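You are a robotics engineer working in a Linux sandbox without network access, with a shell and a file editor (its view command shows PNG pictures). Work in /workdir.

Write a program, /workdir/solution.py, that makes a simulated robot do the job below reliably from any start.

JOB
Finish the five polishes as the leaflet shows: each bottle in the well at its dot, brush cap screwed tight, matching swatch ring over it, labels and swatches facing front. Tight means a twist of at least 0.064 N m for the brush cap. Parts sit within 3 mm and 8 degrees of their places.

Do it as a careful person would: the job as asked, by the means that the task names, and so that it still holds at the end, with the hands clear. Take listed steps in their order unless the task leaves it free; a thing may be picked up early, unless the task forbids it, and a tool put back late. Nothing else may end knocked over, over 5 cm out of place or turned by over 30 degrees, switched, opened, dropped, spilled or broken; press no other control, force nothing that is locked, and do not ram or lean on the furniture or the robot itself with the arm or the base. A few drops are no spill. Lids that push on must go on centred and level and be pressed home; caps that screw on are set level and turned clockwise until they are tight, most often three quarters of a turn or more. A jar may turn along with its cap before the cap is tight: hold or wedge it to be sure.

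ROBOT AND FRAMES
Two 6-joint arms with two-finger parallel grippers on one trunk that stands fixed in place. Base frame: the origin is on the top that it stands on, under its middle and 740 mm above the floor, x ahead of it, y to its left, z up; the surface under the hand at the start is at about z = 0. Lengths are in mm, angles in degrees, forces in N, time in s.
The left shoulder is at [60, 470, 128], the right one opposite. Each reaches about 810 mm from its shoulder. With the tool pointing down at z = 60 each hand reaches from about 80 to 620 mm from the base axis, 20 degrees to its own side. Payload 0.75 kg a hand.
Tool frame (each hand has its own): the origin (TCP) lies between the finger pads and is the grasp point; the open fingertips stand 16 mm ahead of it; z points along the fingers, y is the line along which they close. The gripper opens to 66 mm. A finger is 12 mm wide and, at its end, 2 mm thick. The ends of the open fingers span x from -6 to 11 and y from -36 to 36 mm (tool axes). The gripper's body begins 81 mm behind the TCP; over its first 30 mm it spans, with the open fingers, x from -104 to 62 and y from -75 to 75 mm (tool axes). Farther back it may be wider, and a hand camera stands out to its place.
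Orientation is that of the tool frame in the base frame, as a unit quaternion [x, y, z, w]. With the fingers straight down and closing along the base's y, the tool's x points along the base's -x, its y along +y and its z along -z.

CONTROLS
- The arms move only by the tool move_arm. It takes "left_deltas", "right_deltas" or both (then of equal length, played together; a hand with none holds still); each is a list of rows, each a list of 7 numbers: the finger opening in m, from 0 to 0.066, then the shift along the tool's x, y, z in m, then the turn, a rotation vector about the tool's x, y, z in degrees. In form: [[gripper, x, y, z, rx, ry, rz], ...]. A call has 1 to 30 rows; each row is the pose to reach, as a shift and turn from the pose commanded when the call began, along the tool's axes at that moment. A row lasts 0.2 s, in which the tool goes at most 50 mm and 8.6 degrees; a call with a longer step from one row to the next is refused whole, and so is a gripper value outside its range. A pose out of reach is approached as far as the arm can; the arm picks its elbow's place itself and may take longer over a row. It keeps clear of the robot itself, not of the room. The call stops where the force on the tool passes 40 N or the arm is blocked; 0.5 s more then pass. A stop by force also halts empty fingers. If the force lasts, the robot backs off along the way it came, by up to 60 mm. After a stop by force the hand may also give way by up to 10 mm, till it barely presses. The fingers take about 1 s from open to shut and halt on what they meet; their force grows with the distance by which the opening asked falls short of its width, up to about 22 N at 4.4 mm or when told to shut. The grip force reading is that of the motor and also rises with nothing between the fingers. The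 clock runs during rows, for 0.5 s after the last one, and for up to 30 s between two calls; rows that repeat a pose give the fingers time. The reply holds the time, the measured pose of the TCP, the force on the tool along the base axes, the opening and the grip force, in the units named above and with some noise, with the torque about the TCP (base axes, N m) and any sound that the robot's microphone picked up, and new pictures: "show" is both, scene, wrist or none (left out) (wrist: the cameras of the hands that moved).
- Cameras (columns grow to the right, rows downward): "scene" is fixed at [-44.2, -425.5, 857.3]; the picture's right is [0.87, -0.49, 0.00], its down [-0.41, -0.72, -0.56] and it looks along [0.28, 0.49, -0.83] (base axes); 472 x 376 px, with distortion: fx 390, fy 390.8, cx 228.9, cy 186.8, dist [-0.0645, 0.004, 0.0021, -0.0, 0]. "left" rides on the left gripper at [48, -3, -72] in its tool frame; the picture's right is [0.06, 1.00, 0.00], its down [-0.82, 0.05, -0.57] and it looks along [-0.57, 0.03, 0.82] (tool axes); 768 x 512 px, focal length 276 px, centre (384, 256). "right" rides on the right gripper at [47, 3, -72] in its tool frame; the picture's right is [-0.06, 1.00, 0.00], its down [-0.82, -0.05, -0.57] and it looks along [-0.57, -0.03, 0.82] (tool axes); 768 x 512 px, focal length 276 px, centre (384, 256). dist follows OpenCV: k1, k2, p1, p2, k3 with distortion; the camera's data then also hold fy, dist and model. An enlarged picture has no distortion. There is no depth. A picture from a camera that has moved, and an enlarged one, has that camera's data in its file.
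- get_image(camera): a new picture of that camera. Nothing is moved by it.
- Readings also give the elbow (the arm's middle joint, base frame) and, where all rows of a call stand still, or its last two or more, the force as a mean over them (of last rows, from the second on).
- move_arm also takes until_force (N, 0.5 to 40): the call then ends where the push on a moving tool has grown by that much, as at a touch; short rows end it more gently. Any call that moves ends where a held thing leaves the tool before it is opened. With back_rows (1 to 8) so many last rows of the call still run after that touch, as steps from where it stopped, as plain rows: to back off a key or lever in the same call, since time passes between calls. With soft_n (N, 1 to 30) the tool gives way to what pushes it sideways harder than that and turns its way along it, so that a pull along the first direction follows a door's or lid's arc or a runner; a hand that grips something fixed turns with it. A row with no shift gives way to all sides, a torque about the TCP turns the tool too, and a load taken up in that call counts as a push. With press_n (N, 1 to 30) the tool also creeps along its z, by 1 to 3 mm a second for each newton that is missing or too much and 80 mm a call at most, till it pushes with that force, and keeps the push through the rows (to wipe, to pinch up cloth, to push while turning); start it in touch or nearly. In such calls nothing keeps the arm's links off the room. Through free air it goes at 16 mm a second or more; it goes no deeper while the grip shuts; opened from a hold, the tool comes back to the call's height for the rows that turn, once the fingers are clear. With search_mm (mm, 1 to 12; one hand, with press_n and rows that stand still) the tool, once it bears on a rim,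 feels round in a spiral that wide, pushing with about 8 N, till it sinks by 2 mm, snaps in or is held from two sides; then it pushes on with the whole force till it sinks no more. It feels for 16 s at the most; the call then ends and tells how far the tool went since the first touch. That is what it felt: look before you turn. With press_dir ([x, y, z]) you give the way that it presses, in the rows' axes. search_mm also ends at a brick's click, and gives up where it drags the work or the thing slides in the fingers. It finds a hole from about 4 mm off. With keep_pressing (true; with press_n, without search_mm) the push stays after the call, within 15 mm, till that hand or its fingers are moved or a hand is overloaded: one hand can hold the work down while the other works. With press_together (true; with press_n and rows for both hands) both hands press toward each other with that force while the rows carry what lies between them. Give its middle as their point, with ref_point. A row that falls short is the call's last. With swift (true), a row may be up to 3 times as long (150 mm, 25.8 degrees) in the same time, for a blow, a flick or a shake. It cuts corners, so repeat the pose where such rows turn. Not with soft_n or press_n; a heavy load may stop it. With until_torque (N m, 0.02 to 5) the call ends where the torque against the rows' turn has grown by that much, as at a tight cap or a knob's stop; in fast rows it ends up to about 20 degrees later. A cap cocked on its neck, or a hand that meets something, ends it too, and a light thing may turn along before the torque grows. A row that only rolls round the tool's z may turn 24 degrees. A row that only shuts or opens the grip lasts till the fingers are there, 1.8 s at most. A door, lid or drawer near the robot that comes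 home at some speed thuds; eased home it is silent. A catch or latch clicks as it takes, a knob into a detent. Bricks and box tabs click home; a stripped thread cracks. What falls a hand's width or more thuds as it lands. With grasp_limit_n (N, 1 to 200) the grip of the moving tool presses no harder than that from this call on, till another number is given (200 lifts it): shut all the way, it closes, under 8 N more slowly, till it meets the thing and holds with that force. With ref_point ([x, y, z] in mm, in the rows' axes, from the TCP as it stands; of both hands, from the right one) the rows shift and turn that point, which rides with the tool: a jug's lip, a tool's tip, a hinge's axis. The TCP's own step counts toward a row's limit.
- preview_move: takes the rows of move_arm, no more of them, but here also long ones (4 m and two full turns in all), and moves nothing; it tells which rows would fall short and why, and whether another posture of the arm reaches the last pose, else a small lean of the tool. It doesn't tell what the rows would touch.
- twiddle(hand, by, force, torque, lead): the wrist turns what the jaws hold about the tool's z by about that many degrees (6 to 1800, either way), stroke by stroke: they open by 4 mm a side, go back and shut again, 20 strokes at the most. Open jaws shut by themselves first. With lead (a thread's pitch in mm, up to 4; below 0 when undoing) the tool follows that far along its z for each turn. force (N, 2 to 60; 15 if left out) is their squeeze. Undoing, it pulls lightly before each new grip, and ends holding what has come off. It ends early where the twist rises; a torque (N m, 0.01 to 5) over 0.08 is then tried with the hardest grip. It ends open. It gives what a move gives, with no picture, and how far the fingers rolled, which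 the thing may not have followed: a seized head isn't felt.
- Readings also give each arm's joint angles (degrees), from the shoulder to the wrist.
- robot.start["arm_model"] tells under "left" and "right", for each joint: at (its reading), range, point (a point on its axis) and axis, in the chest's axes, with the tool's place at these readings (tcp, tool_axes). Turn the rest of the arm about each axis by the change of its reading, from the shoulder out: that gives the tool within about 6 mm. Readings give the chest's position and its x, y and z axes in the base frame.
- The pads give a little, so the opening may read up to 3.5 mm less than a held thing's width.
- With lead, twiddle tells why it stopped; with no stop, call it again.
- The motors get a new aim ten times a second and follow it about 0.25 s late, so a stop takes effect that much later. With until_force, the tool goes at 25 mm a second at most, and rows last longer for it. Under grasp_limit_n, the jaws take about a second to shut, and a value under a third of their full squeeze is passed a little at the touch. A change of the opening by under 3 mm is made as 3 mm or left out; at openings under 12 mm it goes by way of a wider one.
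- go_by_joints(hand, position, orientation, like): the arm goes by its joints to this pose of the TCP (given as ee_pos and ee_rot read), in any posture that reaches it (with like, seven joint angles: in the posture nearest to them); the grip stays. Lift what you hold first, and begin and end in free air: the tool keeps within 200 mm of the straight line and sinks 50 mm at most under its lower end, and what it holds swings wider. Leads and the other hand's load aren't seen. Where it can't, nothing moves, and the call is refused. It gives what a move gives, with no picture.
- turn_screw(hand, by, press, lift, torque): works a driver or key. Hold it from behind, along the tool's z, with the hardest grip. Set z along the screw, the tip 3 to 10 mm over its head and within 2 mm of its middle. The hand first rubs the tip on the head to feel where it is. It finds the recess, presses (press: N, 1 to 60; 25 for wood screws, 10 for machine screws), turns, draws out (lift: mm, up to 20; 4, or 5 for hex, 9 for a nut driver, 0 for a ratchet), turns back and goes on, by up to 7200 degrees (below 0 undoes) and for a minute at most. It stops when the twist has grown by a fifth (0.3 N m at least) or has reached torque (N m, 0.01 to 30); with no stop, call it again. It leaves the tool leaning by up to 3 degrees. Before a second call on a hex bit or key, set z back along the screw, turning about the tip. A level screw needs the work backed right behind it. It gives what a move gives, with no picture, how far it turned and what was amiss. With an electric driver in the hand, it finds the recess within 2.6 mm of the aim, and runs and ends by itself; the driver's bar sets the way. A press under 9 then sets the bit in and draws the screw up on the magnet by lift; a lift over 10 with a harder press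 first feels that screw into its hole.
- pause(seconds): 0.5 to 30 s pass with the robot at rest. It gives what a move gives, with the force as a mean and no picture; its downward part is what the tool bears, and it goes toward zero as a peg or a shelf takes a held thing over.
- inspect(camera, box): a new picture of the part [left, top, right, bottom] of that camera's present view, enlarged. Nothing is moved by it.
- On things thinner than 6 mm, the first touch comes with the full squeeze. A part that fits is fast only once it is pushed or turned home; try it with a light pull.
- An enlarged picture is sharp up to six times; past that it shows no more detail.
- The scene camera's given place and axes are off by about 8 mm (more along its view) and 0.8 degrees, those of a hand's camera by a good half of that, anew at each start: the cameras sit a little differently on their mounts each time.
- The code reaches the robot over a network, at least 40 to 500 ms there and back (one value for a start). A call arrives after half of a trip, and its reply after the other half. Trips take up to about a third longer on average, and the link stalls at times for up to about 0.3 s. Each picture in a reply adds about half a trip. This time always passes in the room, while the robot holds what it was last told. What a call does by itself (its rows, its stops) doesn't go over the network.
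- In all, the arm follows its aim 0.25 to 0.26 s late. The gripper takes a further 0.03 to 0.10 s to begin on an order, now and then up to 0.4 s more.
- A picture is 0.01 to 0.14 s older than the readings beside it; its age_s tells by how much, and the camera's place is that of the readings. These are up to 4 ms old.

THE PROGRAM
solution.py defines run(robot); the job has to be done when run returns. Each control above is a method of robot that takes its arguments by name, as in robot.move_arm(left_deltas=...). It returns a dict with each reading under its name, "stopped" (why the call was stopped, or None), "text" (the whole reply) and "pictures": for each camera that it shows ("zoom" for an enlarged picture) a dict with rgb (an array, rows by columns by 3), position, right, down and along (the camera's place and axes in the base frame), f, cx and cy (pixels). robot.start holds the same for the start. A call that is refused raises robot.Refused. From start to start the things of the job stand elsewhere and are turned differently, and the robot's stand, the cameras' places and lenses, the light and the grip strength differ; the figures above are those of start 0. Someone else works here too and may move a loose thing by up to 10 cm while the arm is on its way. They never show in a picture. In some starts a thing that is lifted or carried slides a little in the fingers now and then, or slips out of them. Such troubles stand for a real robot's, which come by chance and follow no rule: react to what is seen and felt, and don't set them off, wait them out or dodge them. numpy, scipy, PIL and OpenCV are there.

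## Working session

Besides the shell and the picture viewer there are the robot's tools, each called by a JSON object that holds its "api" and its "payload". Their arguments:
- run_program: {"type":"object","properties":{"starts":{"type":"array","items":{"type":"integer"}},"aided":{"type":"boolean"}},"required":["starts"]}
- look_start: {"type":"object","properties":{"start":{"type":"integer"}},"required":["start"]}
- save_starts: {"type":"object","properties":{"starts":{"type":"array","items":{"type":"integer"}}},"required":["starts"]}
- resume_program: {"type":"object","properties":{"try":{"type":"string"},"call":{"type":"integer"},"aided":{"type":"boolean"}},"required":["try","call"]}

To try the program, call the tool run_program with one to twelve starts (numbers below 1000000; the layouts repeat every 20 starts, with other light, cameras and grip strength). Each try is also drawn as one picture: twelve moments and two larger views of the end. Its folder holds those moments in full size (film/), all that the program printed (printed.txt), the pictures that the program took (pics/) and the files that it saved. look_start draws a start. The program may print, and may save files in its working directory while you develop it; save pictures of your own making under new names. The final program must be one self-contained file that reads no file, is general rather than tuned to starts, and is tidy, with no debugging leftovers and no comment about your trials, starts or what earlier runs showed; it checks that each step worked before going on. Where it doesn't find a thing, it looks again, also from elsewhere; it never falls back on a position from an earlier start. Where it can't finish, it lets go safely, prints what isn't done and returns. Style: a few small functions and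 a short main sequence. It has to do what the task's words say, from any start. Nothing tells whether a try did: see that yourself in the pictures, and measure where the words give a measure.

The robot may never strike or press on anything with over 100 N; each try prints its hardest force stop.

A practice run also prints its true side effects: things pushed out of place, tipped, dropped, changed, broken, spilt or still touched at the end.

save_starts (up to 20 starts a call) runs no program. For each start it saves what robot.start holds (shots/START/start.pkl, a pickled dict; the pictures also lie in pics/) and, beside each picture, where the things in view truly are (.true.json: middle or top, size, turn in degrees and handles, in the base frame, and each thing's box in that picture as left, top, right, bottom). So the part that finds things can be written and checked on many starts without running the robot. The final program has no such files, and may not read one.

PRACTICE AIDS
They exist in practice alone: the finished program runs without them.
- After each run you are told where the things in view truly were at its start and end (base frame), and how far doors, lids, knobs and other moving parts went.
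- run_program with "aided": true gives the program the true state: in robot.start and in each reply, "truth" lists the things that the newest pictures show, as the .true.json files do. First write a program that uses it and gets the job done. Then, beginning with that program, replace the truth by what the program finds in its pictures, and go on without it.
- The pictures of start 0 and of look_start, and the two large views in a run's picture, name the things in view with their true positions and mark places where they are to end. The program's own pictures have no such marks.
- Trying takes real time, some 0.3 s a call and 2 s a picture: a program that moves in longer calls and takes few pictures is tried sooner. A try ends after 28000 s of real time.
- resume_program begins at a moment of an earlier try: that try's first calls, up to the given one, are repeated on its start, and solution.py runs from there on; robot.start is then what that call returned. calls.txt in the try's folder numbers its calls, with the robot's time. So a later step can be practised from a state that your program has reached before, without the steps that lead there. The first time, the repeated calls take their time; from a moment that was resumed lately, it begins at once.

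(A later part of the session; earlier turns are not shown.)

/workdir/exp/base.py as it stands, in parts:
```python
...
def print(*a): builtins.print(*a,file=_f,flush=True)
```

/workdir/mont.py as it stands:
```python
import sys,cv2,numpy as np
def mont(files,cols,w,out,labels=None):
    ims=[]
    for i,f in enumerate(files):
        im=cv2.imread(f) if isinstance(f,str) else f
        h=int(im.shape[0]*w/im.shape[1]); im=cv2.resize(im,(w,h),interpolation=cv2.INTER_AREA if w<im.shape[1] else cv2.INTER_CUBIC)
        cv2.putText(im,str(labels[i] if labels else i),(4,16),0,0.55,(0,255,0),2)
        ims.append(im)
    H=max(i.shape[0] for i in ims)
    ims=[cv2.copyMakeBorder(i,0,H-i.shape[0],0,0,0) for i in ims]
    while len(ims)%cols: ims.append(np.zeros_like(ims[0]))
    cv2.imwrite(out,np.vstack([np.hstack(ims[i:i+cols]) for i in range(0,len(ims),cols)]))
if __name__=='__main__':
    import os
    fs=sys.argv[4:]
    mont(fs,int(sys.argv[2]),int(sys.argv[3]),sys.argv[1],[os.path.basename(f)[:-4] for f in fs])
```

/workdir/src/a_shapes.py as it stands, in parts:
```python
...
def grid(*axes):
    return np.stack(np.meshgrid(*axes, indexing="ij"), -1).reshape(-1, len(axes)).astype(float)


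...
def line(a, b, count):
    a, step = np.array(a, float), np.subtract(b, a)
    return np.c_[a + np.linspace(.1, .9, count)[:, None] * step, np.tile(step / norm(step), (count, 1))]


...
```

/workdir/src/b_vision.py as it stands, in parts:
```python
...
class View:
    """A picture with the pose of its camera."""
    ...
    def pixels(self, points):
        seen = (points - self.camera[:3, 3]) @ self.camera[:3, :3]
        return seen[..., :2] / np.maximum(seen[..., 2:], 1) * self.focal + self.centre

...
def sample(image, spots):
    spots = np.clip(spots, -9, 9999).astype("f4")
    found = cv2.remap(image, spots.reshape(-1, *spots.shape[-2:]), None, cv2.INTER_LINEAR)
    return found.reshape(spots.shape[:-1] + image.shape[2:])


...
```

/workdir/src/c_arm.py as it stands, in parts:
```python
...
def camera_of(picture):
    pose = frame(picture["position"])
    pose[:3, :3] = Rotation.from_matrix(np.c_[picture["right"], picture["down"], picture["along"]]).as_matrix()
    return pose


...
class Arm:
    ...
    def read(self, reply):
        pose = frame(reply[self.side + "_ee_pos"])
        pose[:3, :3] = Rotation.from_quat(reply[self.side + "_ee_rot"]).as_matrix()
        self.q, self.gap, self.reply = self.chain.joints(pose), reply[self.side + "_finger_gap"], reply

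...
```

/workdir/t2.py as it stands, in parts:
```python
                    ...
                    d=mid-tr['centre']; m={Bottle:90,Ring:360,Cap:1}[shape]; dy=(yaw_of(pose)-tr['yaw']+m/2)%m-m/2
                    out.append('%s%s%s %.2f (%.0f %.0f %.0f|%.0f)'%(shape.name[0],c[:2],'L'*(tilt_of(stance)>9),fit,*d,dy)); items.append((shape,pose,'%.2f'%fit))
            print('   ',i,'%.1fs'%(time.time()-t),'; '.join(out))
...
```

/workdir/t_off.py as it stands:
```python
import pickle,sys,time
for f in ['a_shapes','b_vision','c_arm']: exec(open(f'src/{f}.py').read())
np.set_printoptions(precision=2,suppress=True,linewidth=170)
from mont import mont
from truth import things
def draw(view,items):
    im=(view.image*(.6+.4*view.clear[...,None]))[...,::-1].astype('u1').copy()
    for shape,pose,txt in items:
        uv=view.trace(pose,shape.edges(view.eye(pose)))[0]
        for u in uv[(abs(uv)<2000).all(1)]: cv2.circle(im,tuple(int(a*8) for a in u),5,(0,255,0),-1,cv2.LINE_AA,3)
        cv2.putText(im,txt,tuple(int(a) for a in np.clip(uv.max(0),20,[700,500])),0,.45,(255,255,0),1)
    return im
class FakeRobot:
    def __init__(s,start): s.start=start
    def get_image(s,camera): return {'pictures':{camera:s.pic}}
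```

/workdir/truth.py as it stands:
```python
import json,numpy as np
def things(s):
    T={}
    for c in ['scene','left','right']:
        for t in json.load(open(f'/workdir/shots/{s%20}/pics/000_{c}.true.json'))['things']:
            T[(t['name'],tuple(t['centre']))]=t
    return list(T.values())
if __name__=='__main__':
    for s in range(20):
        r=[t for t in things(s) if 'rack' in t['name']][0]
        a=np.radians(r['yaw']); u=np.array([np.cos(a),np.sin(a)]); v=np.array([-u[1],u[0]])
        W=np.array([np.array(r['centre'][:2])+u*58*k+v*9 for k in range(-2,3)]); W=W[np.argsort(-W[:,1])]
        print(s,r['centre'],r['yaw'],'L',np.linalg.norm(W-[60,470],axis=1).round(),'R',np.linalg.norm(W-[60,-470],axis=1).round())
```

View /workdir/view/a.png

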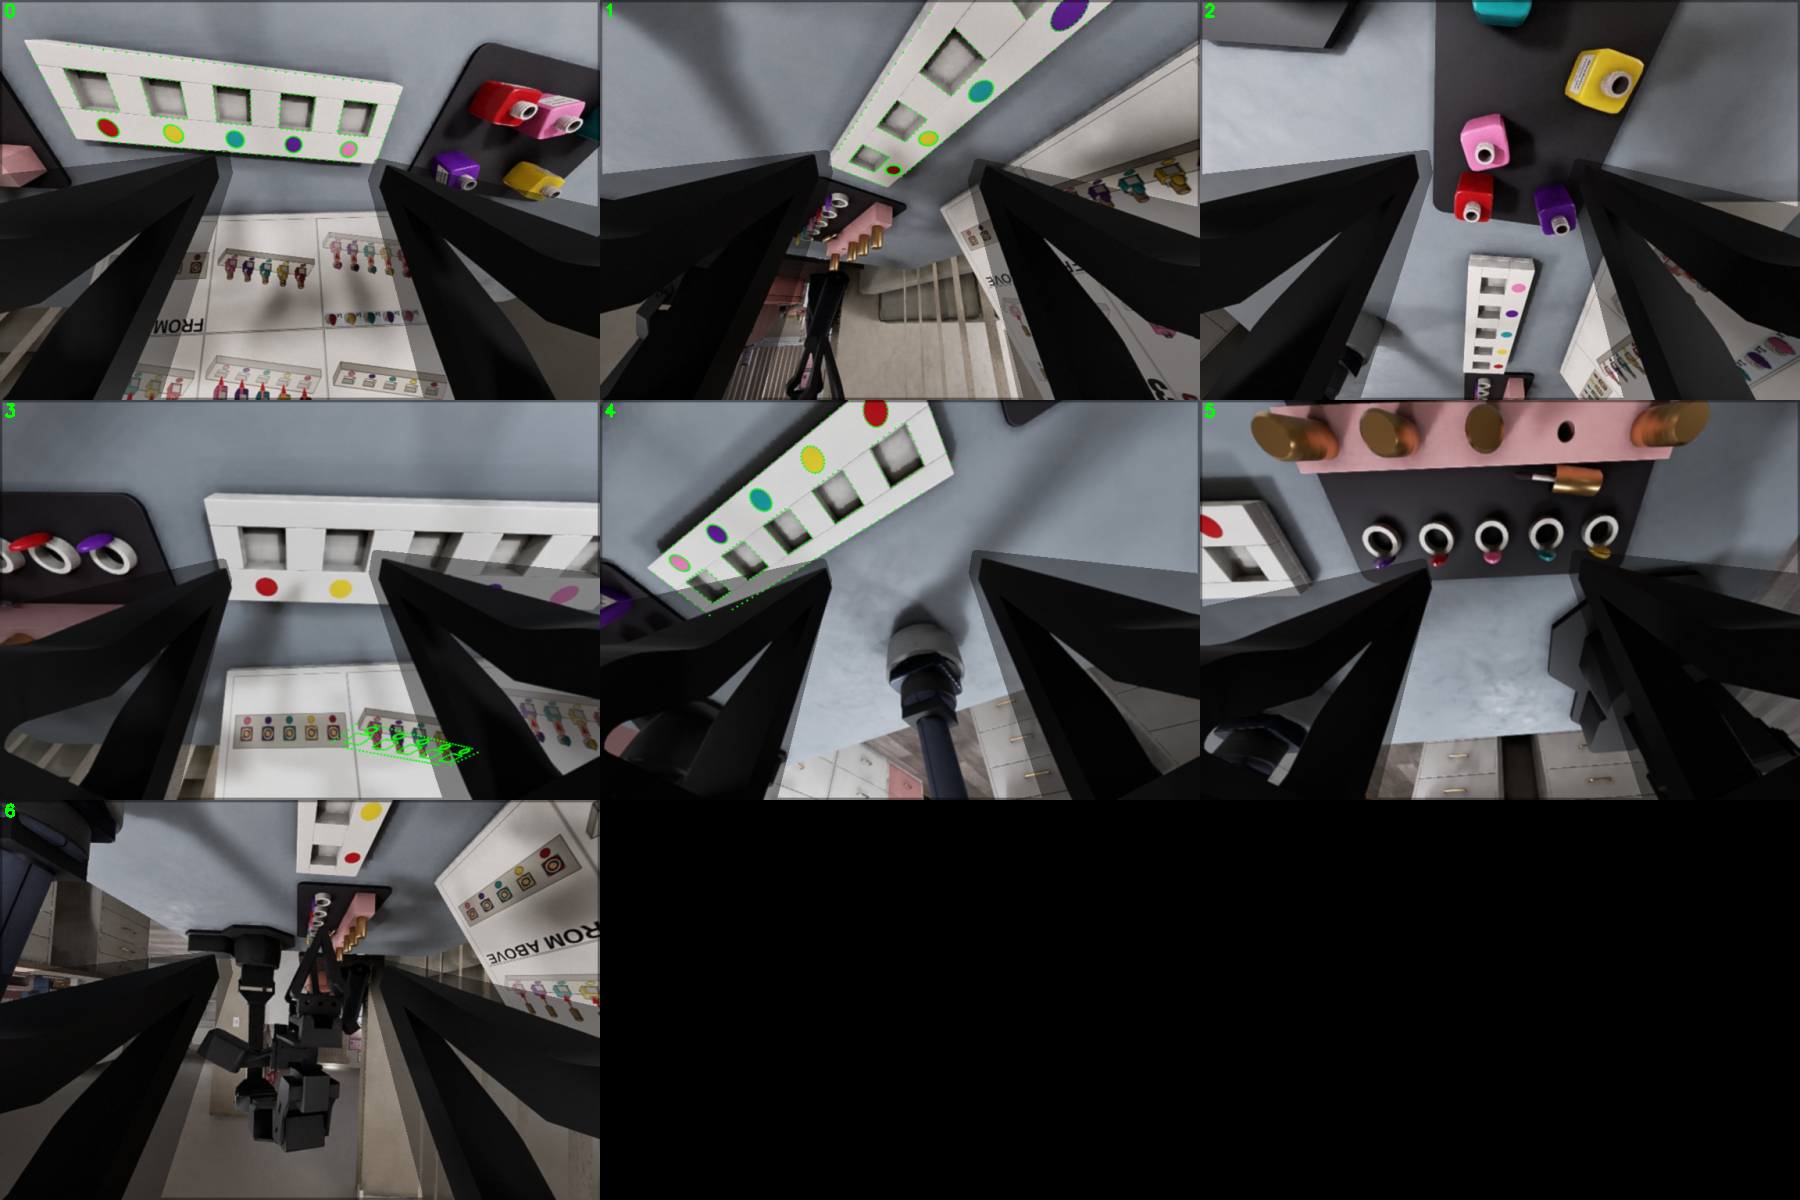

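```bash
cd /workdir; sed -i "s/'L'\*(tilt_of(stance)>9)/'L'*int(tilt_of(stance)>9)/" t2.py; python3 t2.py
```

```text
1 left rack err [ 1.83  1.   -0.08] dq [ 0.04 -0.27  0.24 -0.9  -0.99  0.96] mount [-4.01  2.91 13.44] stand [-0.15 -0.31  0.  ] 0.7s
    7 1.5s bre 0.82 (-0 1 -3|-0); bre 0.81 (-0 1 -3|-1); bye 0.89 (-1 1 0|-1); bye 0.89 (-0 1 0|-1); bye 0.88 (-1 1 0|-1); bte 0.87 (0 1 -1|-0); bte 0.87 (0 1 -1|-0); bte 0.83 (0 1 -1|-0); bpu 0.76 (-0 1 -3|2); bpu 0.76 (-0 1 -3|1); bpu 0.75 (-0 1 -3|2); bpi 0.91 (-0 2 -0|-1); bpi 0.88 (-0 1 0|-1); bpi 0.88 (-0 2 0|-0)
    8 1.7s bre 0.85 (0 1 -2|-1); bre 0.82 (0 1 -2|-1); bye 0.97 (0 1 -1|-1); bye 0.96 (0 1 -1|-1); bye 0.95 (0 1 -1|-1); bpi 0.95 (1 1 -2|-1); bpi 0.95 (1 1 -2|-0); bpi 0.94 (1 1 -2|-1)
    9 1.3s bre 0.82 (-0 1 -2|-1); bre 0.82 (-0 1 -2|-1); bte 0.83 (1 1 -2|0); bte 0.83 (1 1 -2|-0); bte 0.82 (1 1 -2|-0); bpi 0.92 (1 1 -2|-0); bpi 0.91 (1 1 -2|-1); bpi 0.89 (1 1 -2|-0)
    10 1.9s bre 0.93 (0 0 -3|-0); bre 0.91 (0 0 -3|-0); bye 0.92 (0 0 -1|-0); bye 0.91 (0 0 -1|-0); bte 0.91 (1 1 -2|-1); bte 0.91 (1 1 -2|-1); bte 0.90 (1 1 -2|-1); bte 0.89 (1 1 -2|-1); bpu 0.93 (-0 0 -2|0); bpu 0.88 (-0 1 -1|1); bpu 0.88 (-0 1 -1|1); bpi 0.90 (0 1 -1|-1); bpi 0.89 (0 1 -1|-1); bpi 0.89 (0 1 -1|-1)
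1 right rack err [-1.42 -5.24  0.17] dq [ 0.05 -0.3  -0.19  0.56  2.    3.18] mount [-2.74 -1.64  1.19] stand [ 0.08  0.15 -0.  ] 0.4s
    7 1.3s rre 0.69 (-1 -0 1|0); rye 0.73 (-1 1 1|2); rte 0.75 (-2 -0 1|-2); rpu 0.75 (-1 -1 2|-1); rpi 0.77 (-1 -0 2|-0); cgo 0.76 (-1 0 0|-0); cgo 0.67 (-0 0 -0|-0); cgo 0.66 (-0 1 -0|0); cgo 0.61 (-1 0 -1|-0); cgoL 0.68 (6 9 -26|0); cgoL 0.68 (6 8 -26|0); cgoL 0.68 (3 27 -1|-0); cgoL 0.68 (3 27 -2|-0); cgoL 0.57 (-1 -0 -28|-0); cgoL 0.55 (1 -2 -1|-0); cgoL 0.48 (-0 5 -26|0)
    8 1.9s rre 0.75 (-0 -1 2|2); rye 0.47 (78 590 -1|-160); rte 0.57 (-1 -1 2|11); rpu 0.71 (-0 -1 1|1); rpi 0.61 (-1 -1 2|10); rpi 0.59 (19 599 -1|50); rpi 0.51 (48 572 -0|0); cgo 0.90 (-0 1 -0|-0); cgo 0.89 (-0 1 -0|-0); cgo 0.82 (0 2 -1|0); cgo 0.81 (0 2 -1|0); cgo 0.64 (-1 1 -1|-0); cgo 0.62 (-1 1 -0|-0); cgo 0.50 (-1 388 1|-0); cgo 0.48 (2 411 -1|-0); cgoL 0.71 (50 626 -26|-0); cgoL 0.62 (8 22 -25|0); cgoL 0.52 (9 23 -27|0); cgoL 0.48 (7 27 -1|0); cgoL 0.48 (-1 0 -1|-0); cgoL 0.48 (6 5 -26|0)
    9 2.6s rre 0.76 (-0 0 1|-0); rye 0.63 (-0 2 1|-1); rte 0.60 (-1 1 1|-16); rpu 0.71 (0 0 -0|9); rpi 0.68 (-1 0 0|-0); cgo 0.81 (-0 1 -1|-0); cgo 0.81 (-0 1 0|0); cgo 0.81 (-0 1 0|-0); cgo 0.62 (-1 1 -1|0); cgoL 0.61 (1 28 0|-0); cgoL 0.61 (1 -0 -1|-0); cgoL 0.48 (1 18 -26|-0); cgoL 0.46 (1 18 -26|-0); cgoL 0.46 (1 18 -26|-0)
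    10 2.2s rre 0.72 (-1 -1 2|-0); rye 0.80 (-1 1 1|-1); rte 0.80 (-1 0 2|-1); rpu 0.76 (-0 -1 2|-0); rpi 0.76 (-1 -0 2|-1); cgo 0.81 (-0 1 -0|-0); cgo 0.80 (-0 1 -0|0); cgo 0.80 (-1 0 -0|-0); cgo 0.78 (-1 0 -0|-0); cgoL 0.61 (7 1 -24|-0); cgoL 0.61 (3 26 -2|-0); cgoL 0.59 (3 27 -2|-0); cgoL 0.57 (7 1 -24|0)
4 left rack err [ 0.75 -0.26  0.62] dq [-0.09  0.55 -0.62  2.33  1.53 -0.79] mount [-4.03  0.87 11.21] stand [-0.05  0.68 -0.  ] 0.8s
    7 1.4s bre 0.93 (1 -0 1|1); bre 0.93 (1 -0 1|1); bre 0.93 (1 -0 1|1); bre 0.93 (1 -0 1|1); bye 0.98 (1 -0 1|0); bye 0.98 (1 -0 1|1); bye 0.98 (1 -0 1|1); bte 0.97 (1 1 1|1); bte 0.97 (1 1 1|1); bte 0.95 (1 1 1|1); bpu 0.97 (1 -0 1|0); bpu 0.97 (1 -0 1|0); bpu 0.97 (1 -0 1|0); bpi 0.99 (1 0 2|0); bpi 0.98 (1 0 2|0); bpi 0.98 (1 0 2|0); bpi 0.98 (1 0 2|0)
    8 1.5s bre 0.90 (2 -0 2|1); bre 0.89 (2 -0 2|2); bre 0.89 (2 -0 2|2); bye 0.94 (2 0 1|0); bye 0.94 (2 0 1|0); bye 0.93 (2 0 1|0); bpu 0.94 (1 -0 1|-0); bpu 0.94 (1 -0 1|-0); bpu 0.93 (2 -1 0|-1); bpi 0.90 (2 0 1|0); bpi 0.90 (2 0 1|0); bpi 0.90 (2 0 1|0)
    9 1.5s bre 0.80 (2 -0 1|-1); bre 0.80 (2 -0 1|0); bre 0.78 (2 -0 1|0); bye 0.64 (2 0 1|-0); bye 0.63 (2 0 1|-0); bte 0.98 (1 1 1|0); bte 0.97 (1 1 1|0); bte 0.96 (1 1 1|0); bpu 0.96 (2 0 1|1); bpu 0.96 (2 0 1|1); bpu 0.95 (2 0 1|1); bpi 0.98 (2 1 0|0); bpi 0.98 (2 1 0|0); bpi 0.98 (2 1 1|-0)
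    10 1.7s bre 0.97 (2 -0 2|1); bre 0.97 (2 -0 2|1); bre 0.96 (2 -0 2|1); bre 0.96 (2 -0 2|1); bye 0.98 (2 -0 1|0); bye 0.98 (2 -0 1|0); bte 0.93 (1 1 1|1); bte 0.92 (1 1 1|1); bte 0.92 (1 1 1|1); bpi 0.91 (2 0 2|0); bpi 0.91 (2 0 2|0); bpi 0.91 (2 0 2|0); bpi 0.90 (2 0 2|1)
4 right rack err [-4.37 -0.71 -0.47] dq [ 0.05  0.26 -0.02 -1.93  1.14 -0.58] mount [ 1.   -1.55  4.18] stand [0.03 0.34 0.  ] 0.8s
    7 1.7s rre 0.82 (-1 -0 1|-2); rye 0.90 (-1 0 1|2); rte 0.81 (-1 0 0|0); rpu 0.87 (-0 -0 0|-2); rpi 0.80 (-0 -0 1|-0); cgo 0.86 (0 -1 -1|0); cgo 0.86 (0 -1 -1|0); cgo 0.82 (-1 -1 -0|0); cgo 0.82 (-0 -1 -2|-0); cgo 0.75 (-0 -1 0|-0); cgoL 0.65 (7 7 -27|0); cgoL 0.62 (5 -9 -26|-0); cgoL 0.61 (7 7 -27|-0); cgoL 0.61 (5 -10 -26|-0); cgoL 0.54 (-1 2 -25|0); cgoL 0.52 (3 -3 0|0); cgoL 0.52 (3 -3 -1|-0); cgoL 0.47 (-1 -28 -0|0); cgoL 0.46 (-1 5 -25|0)
    8 1.9s rre 0.86 (-0 -1 1|3); rre 0.49 (-10 460 -1|-110); rte 0.73 (-0 0 1|-8); rpu 0.78 (0 0 -0|-6); rpu 0.62 (57 439 0|-10); rpu 0.62 (66 506 2|10); rpu 0.59 (60 442 -2|112); rpi 0.80 (0 -1 0|13); cgo 0.93 (-0 -1 0|0); cgo 0.93 (-0 -1 0|0); cgo 0.88 (1 0 -2|0); cgo 0.88 (1 0 -2|0); cgo 0.81 (0 -1 -1|0); cgo 0.80 (0 -1 -0|0); cgoL 0.65 (-1 -28 -0|-0); cgoL 0.59 (-1 -28 -1|-0); cgoL 0.59 (-1 -28 -1|-0); cgoL 0.59 (-1 -28 -1|0); cgoL 0.56 (6 4 -25|0); cgoL 0.51 (6 4 -25|0); cgoL 0.50 (8 21 -25|0)
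    9 2.3s rre 0.85 (-0 -0 -0|1); rye 0.81 (0 1 -0|-28); rte 0.84 (-0 0 -0|-2); rpu 0.77 (0 0 -1|9); rpi 0.83 (0 -0 -0|0); cgo 0.93 (0 -1 -2|0); cgo 0.91 (0 -1 -1|0); cgo 0.91 (0 -1 -1|0); cgo 0.86 (1 -1 -4|-0); cgo 0.84 (0 -0 -2|0); cgo 0.83 (1 -0 -2|-0); cgo 0.82 (1 -0 -2|-0); cgoL 0.73 (0 -0 -1|0); cgoL 0.71 (0 -0 -1|0)
    10 2.1s rre 0.88 (-1 -0 0|1); rye 0.87 (-1 0 0|4); rte 0.86 (-1 0 -0|-0); rpu 0.87 (-0 -0 0|1); rpi 0.67 (-0 1 0|-18); cgo 0.91 (-1 -1 -1|-0); cgo 0.89 (-1 -1 -1|-0); cgo 0.81 (-0 -1 -1|0); cgo 0.81 (-0 -1 -1|0); cgoL 0.70 (318 -31 -26|0); cgoL 0.68 (0 -0 -2|-0); cgoL 0.62 (0 -0 -2|-0); cgoL 0.61 (26 -33 -25|0); cgoL 0.57 (26 -33 -26|0); cgoL 0.54 (11 14 -26|-0); cgoL 0.51 (11 14 -26|0); cgoL 0.50 (9 -1 -23|-0); cgoL 0.48 (9 -1 -24|-0)
12 left rack err [-0.23  4.32 -0.01] dq [ 0.04 -0.3   0.67 -0.37 -1.96  2.16] mount [ 4.12  1.38 -2.21] stand [ 0.09 -0.63  0.  ] 0.6s
    7 0.7s bre 0.93 (-2 0 -1|-1); bre 0.93 (-2 0 -1|-1); bre 0.93 (-2 0 -1|-1); bye 0.92 (-2 -0 0|0); bye 0.91 (-2 -0 -0|0); bye 0.90 (-2 -0 0|0); bte 0.89 (-1 -0 -1|-0); bte 0.89 (-1 -0 -1|-0); bte 0.88 (-1 -0 -1|-0); bpu 0.89 (-2 -0 -0|-1); bpu 0.88 (-2 -0 0|-1); bpu 0.88 (-2 -0 0|-1); bpi 0.93 (-1 -0 -0|-1); bpi 0.93 (-1 -0 -0|-1); bpi 0.93 (-1 -0 -0|-1); bpi 0.93 (-1 -0 -0|-1)
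    8 0.8s bre 0.87 (-2 0 -0|0); bre 0.87 (-2 0 -0|-2); bre 0.84 (-2 0 -0|-2); bye 0.95 (-1 -1 -0|-1); bye 0.95 (-1 -1 0|-1); bye 0.95 (-1 -1 0|-1); bpu 0.81 (-1 -0 0|-1); bpu 0.81 (-1 -0 0|-1); bpi 0.97 (-1 -0 -1|-1); bpi 0.97 (-1 -0 -0|-1); bpi 0.97 (-1 -0 -1|-1)
    9 0.9s bre 0.97 (-1 -1 -1|0); bre 0.97 (-1 -1 -1|-0); bye 0.90 (-1 -1 -0|-0); bye 0.89 (-1 -1 -0|-0); bte 0.90 (-1 -1 -1|-0); bte 0.90 (-1 -1 -1|-0); bte 0.88 (-1 -1 -1|-0); bpu 0.86 (-1 -1 -1|-1); bpu 0.85 (-1 -1 -1|-1); bpu 0.82 (-1 -1 -1|-1); bpi 0.96 (-0 -1 -1|-1); bpi 0.96 (-0 -1 -1|-1); bpi 0.95 (-0 -1 -1|-1)
    10 0.8s bre 0.94 (-2 -0 -1|0); bre 0.94 (-2 -0 -1|0); bre 0.94 (-2 -0 -1|0); bye 0.97 (-1 -1 0|0); bye 0.97 (-1 -1 0|0); bte 0.89 (-1 0 -1|-1); bte 0.88 (-1 0 -1|-1); bte 0.88 (-1 0 -2|-1); bpu 0.93 (-1 -1 -1|-1); bpu 0.92 (-1 -1 -1|-1); bpi 0.97 (-1 -1 -0|-1); bpi 0.97 (-1 -1 -1|-1); bpi 0.96 (-1 -1 -1|-1); bpi 0.95 (-1 -1 -1|-1)
12 right rack err [11.34 16.98 -1.07] dq [ 0.19 -0.01 -0.34 -4.22 -2.08  3.91] mount [ 1.48  0.29 -1.38] stand [ 0.13  0.12 -0.  ] 0.8s
    7 2.0s rre 0.85 (-1 0 0|-3); rye 0.86 (-1 0 1|-1); rte 0.85 (-1 0 0|-1); rpu 0.89 (-1 -0 1|0); rpi 0.76 (-1 0 1|0); cgo 0.85 (-1 -1 -2|0); cgo 0.84 (-1 -1 -2|-0); cgo 0.83 (-1 -1 -1|-0); cgo 0.82 (-1 -1 -2|-0); cgo 0.81 (-1 -0 0|0); cgo 0.81 (-1 -0 -0|0); cgoL 0.64 (2 -0 -27|-0); cgoL 0.64 (6 -10 -24|-0); cgoL 0.62 (6 -10 -24|-0); cgoL 0.59 (5 -4 -24|0); cgoL 0.57 (5 -4 -25|0); cgoL 0.52 (2 2 -25|0)
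    8 1.9s rre 0.90 (-1 -1 1|-0); rre 0.51 (11 566 2|40); rre 0.47 (12 447 1|61); rte 0.69 (-1 -0 1|-1); rpu 0.87 (-1 -1 1|0); rpi 0.85 (-1 -0 0|1); cgo 0.93 (-1 -0 -2|0); cgo 0.91 (-1 -0 -1|0); cgo 0.90 (-0 -0 -1|-0); cgo 0.89 (-0 -0 -1|-0); cgo 0.84 (-1 -1 -1|0); cgoL 0.57 (0 -1 0|-0); cgoL 0.55 (7 12 -26|0); cgoL 0.55 (9 15 -25|0); cgoL 0.54 (7 12 -26|0); cgoL 0.52 (3 0 -0|-0); cgoL 0.52 (3 1 -0|-0); cgoL 0.48 (4 -1 -27|-0); cgoL 0.48 (4 11 -25|0); cgoL 0.48 (4 11 -26|0); cgoL 0.46 (5 4 -25|0)
    9 2.3s rre 0.83 (-1 -0 0|-0); rre 0.45 (-1 -0 -1|0); rye 0.79 (-1 1 -0|-29); rte 0.86 (-1 0 0|-1); rpi 0.86 (-1 -0 -1|1); cgo 0.88 (-1 -0 -3|0); cgo 0.82 (-1 -0 -1|0); cgo 0.82 (-1 -0 -0|-0); cgo 0.82 (-1 -0 -0|-0); cgo 0.69 (-1 -1 -2|-0); cgoL 0.55 (3 7 -1|-0); cgoL 0.54 (3 6 -1|-0); cgoL 0.50 (0 -10 -25|0); cgoL 0.47 (23 -19 -25|0); cgoL 0.45 (0 -9 -25|0); cgoL 0.45 (3 -39 -26|0)
    10 1.7s rre 0.88 (-1 -0 1|-0); rye 0.89 (-2 0 1|-1); rte 0.91 (-1 0 1|-0); rpu 0.89 (-1 -0 1|-0); rpi 0.91 (-1 -0 1|-0); cgo 0.92 (-0 -0 -1|0); cgo 0.91 (-1 -1 -1|-0); cgo 0.91 (-1 -1 -1|-0); cgo 0.89 (-0 -0 -1|0); cgo 0.84 (-0 -1 -1|-0); cgo 0.84 (-0 -1 -1|-0); cgoL 0.57 (27 -34 -25|0); cgoL 0.53 (10 -7 -26|-0); cgoL 0.53 (10 -6 -25|-0); cgoL 0.52 (11 -1 -24|0); cgoL 0.49 (13 6 -25|-0); cgoL 0.46 (7 4 0|-0); cgoL 0.46 (10 4 -26|0)
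17 left rack err [ 0.89 -5.04 -0.34] dq [ 0.07 -0.54  0.41 -1.21  0.62  1.5 ] mount [ 5.71 -1.85 -5.39] stand [-0.16 -0.26  0.  ] 0.5s
    7 0.7s bre 0.81 (-2 1 -0|-2); bre 0.80 (-2 1 -0|-2); bre 0.79 (-2 1 -0|-2); bye 0.81 (-1 0 1|0); bye 0.81 (-1 0 1|-1); bye 0.79 (-1 0 1|0); bte 0.79 (-2 -0 -0|-0); bte 0.79 (-2 -0 -0|-0); bte 0.78 (-2 -0 -0|-0); bpu 0.76 (-2 1 -0|-1); bpu 0.75 (-2 1 -1|-1); bpu 0.72 (-2 1 -0|-1); bpi 0.79 (-1 0 0|0); bpi 0.79 (-1 0 0|0); bpi 0.78 (-1 0 0|-0)
    8 1.0s bre 0.76 (-1 1 -2|3); bre 0.76 (-1 1 -2|3); bre 0.76 (-2 1 -2|-2); bye 0.87 (-1 1 -0|0); bye 0.86 (-1 1 -1|0); bye 0.86 (-1 1 -1|0); bte 0.73 (-1 0 -1|0); bte 0.73 (-1 0 -1|0); bte 0.72 (-1 0 -1|0); bpi 0.90 (-1 1 -1|-0); bpi 0.88 (-1 1 -1|-0); bpi 0.87 (-1 1 -1|-0)
    9 1.1s bre 0.86 (-1 1 -1|-1); bre 0.84 (-1 1 -1|-1); bre 0.82 (-1 1 -1|0); bye 0.84 (-1 0 -1|-0); bye 0.80 (-1 0 -1|-0); bye 0.78 (-1 0 -1|-0); bte 0.80 (-1 0 -2|0); bte 0.80 (-1 0 -2|-1); bte 0.79 (-1 0 -2|0); bpu 0.80 (-1 0 -2|-1); bpu 0.80 (-1 0 -2|-1); bpu 0.78 (-1 0 -2|-1); bpi 0.89 (-1 0 -2|-0); bpi 0.88 (-1 0 -1|-0); bpi 0.88 (-1 0 -1|-0)
    10 0.8s bre 0.84 (-2 1 -1|0); bre 0.83 (-1 1 -1|-1); bre 0.82 (-1 1 -1|-1); bye 0.82 (-1 0 -0|0); bye 0.82 (-1 0 -0|0); bte 0.82 (-2 0 -1|0); bte 0.81 (-2 0 -1|0); bte 0.80 (-2 0 -1|0); bpu 0.82 (-2 1 -1|-1); bpu 0.82 (-2 1 -1|-1); bpi 0.82 (-1 1 -1|-0); bpi 0.81 (-2 1 -0|-0); bpi 0.81 (-2 1 -0|-0)
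17 right rack err [ 1.62  4.1  -0.47] dq [ 0.06 -0.32  0.27 -0.9  -1.02  1.97] mount [ 0.83 -1.28  1.05] stand [-0.1  -0.18  0.  ] 0.5s
    7 0.9s rre 0.85 (1 1 1|1); rye 0.90 (2 1 0|-1); rte 0.80 (1 1 1|-3); rpu 0.89 (1 1 1|-2); rpi 0.77 (1 1 1|-2); cgo 0.83 (1 1 0|0); cgo 0.81 (2 1 -0|-0); cgo 0.77 (2 1 -0|0); cgo 0.70 (2 1 -0|-0); cgoL 0.72 (10 9 -27|0); cgoL 0.67 (8 -8 -25|-0); cgoL 0.54 (4 4 -26|0); cgoL 0.54 (2 3 -25|-0)
    8 1.8s rre 0.82 (1 0 0|6); rre 0.53 (-24 540 2|34); rte 0.79 (1 1 1|1); rpu 0.88 (2 1 0|2); rpi 0.65 (2 0 1|4); rpi 0.46 (-1 602 -0|-7); cgo 0.91 (2 1 -0|-0); cgo 0.90 (2 2 -1|-0); cgo 0.89 (1 1 1|-0); cgo 0.89 (2 2 -1|-0); cgo 0.88 (1 1 1|-0); cgoL 0.62 (-26 678 -25|-0); cgoL 0.53 (6 6 -26|0); cgoL 0.48 (10 25 -26|0); cgoL 0.46 (9 14 -27|-0)
    9 2.0s rre 0.85 (2 1 -0|-2); rre 0.84 (1 1 1|1); rte 0.86 (1 1 0|-0); rpi 0.65 (2 2 0|-27); cgo 0.93 (2 2 -0|-0); cgo 0.90 (2 2 -0|-0); cgo 0.86 (1 1 -0|-0); cgo 0.85 (1 1 0|-0); cgo 0.78 (1 1 -2|-0); cgo 0.75 (1 1 -1|-0); cgoL 0.55 (2 17 -27|-0); cgoL 0.55 (2 17 -27|-0)
    10 1.2s rre 0.92 (1 0 1|0); rye 0.89 (2 0 -0|-4); rte 0.83 (1 1 1|-0); rpu 0.88 (1 0 1|1); rpi 0.83 (1 1 1|0); cgo 0.94 (1 1 -1|0); cgo 0.94 (1 1 -0|0); cgo 0.86 (2 1 -0|-0); cgo 0.86 (2 1 -0|-0); cgoL 0.61 (29 -32 -26|0); cgoL 0.54 (11 -0 -23|-0); cgoL 0.52 (12 -0 -24|-0); cgoL 0.49 (14 15 -26|-0); cgoL 0.46 (14 15 -26|-0)
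```

```bash
cd /workdir; python3 - <<'EOF'
import json,glob,collections,numpy as np
from truth import things
print(collections.Counter(t['name'] for s in range(20) for t in things(s)))
j=json.load(open('shots/3/pics/000_scene.true.json')); print({k:(v if k!='things' else '') for k,v in j.items()})
for s in range(20):
    T=things(s); r=[t for t in T if 'rack' in t['name']][0]
    print(s,r['centre'][:2],r['yaw'],[(t['name'][:8],t['centre'],t['yaw']) for t in T if not any(k in t['name'] for k in('rack','bottle','ring','cap'))], 'caps x',sorted({t['centre'][0] for t in T if 'cap' in t['name']})[1:2],'y',max(t['centre'][1] for t in T if 'cap' in t['name']))
EOF
```

```text
Counter({'swatch ring': 100, 'brush cap': 100, 'house polish bottle': 98, 'house color rack': 20, 'polish set leaflet': 2})
{'time_s': 0.0, 'things': ''}
0 [358.0, 57.0] 100.0 [] caps x [314.0] y -148.0
1 [311.0, 48.0] -93.0 [] caps x [312.0] y -165.0
2 [340.0, -64.0] -91.0 [] caps x [411.0] y -268.0
3 [284.0, 47.0] -79.0 [] caps x [320.0] y -169.0
4 [226.0, 19.0] 87.0 [] caps x [281.0] y -217.0
5 [300.0, 39.0] -83.0 [] caps x [] y -168.0
6 [367.0, 47.0] 95.0 [('polish s', [543.0, 54.0, 133.0], -86.0)] caps x [322.0] y -159.0
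7 [400.0, 6.0] 85.0 [] caps x [365.0] y -214.0
8 [285.0, 40.0] -96.0 [('polish s', [502.0, 72.0, 133.0], -91.0)] caps x [357.0] y -161.0
9 [336.0, 67.0] -94.0 [] caps x [347.0] y -159.0
10 [313.0, 59.0] -72.0 [] caps x [325.0] y -166.0
11 [273.0, 50.0] -96.0 [] caps x [] y -160.0
12 [328.0, -14.0] -82.0 [] caps x [380.0] y -229.0
13 [336.0, 41.0] -88.0 [] caps x [334.0] y -160.0
14 [373.0, -57.0] -87.0 [] caps x [359.0] y -270.0
15 [322.0, 63.0] -75.0 [] caps x [321.0] y -163.0
16 [324.0, -60.0] 90.0 [] caps x [364.0] y -265.0
17 [352.0, -22.0] -91.0 [] caps x [395.0] y -261.0
18 [296.0, 63.0] -98.0 [] caps x [323.0] y -158.0
19 [339.0, 62.0] -104.0 [] caps x [328.0] y -157.0
```

```bash
cd /workdir; cat > t3.py <<'EOF'
exec(open('t_off.py').read())
ims=[]
for s in range(20):
    pc=pickle.load(open(f'shots/{s}/start.pkl','rb'))['pictures']['scene']; v=View(pc,camera_of(pc))
    P=grid(np.arange(700,0,-2.5),np.arange(550,-550,-2.5),[0]).reshape(280,440,3); im=sample(v.image,v.pixels(P))[...,::-1].astype('u1').copy()
    for x in range(100,700,100): cv2.line(im,(0,int((700-x)/2.5)),(440,int((700-x)/2.5)),(255,255,0) if x==400 else (0,160,0),1)
    for y in (-200,0,200): cv2.line(im,(int((550-y)/2.5),0),(int((550-y)/2.5),280),(0,160,0),1)
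    ims.append(im)
mont(ims,4,440,'view/a.png')
EOF
python3 t3.py
```

```text
(no output)
```

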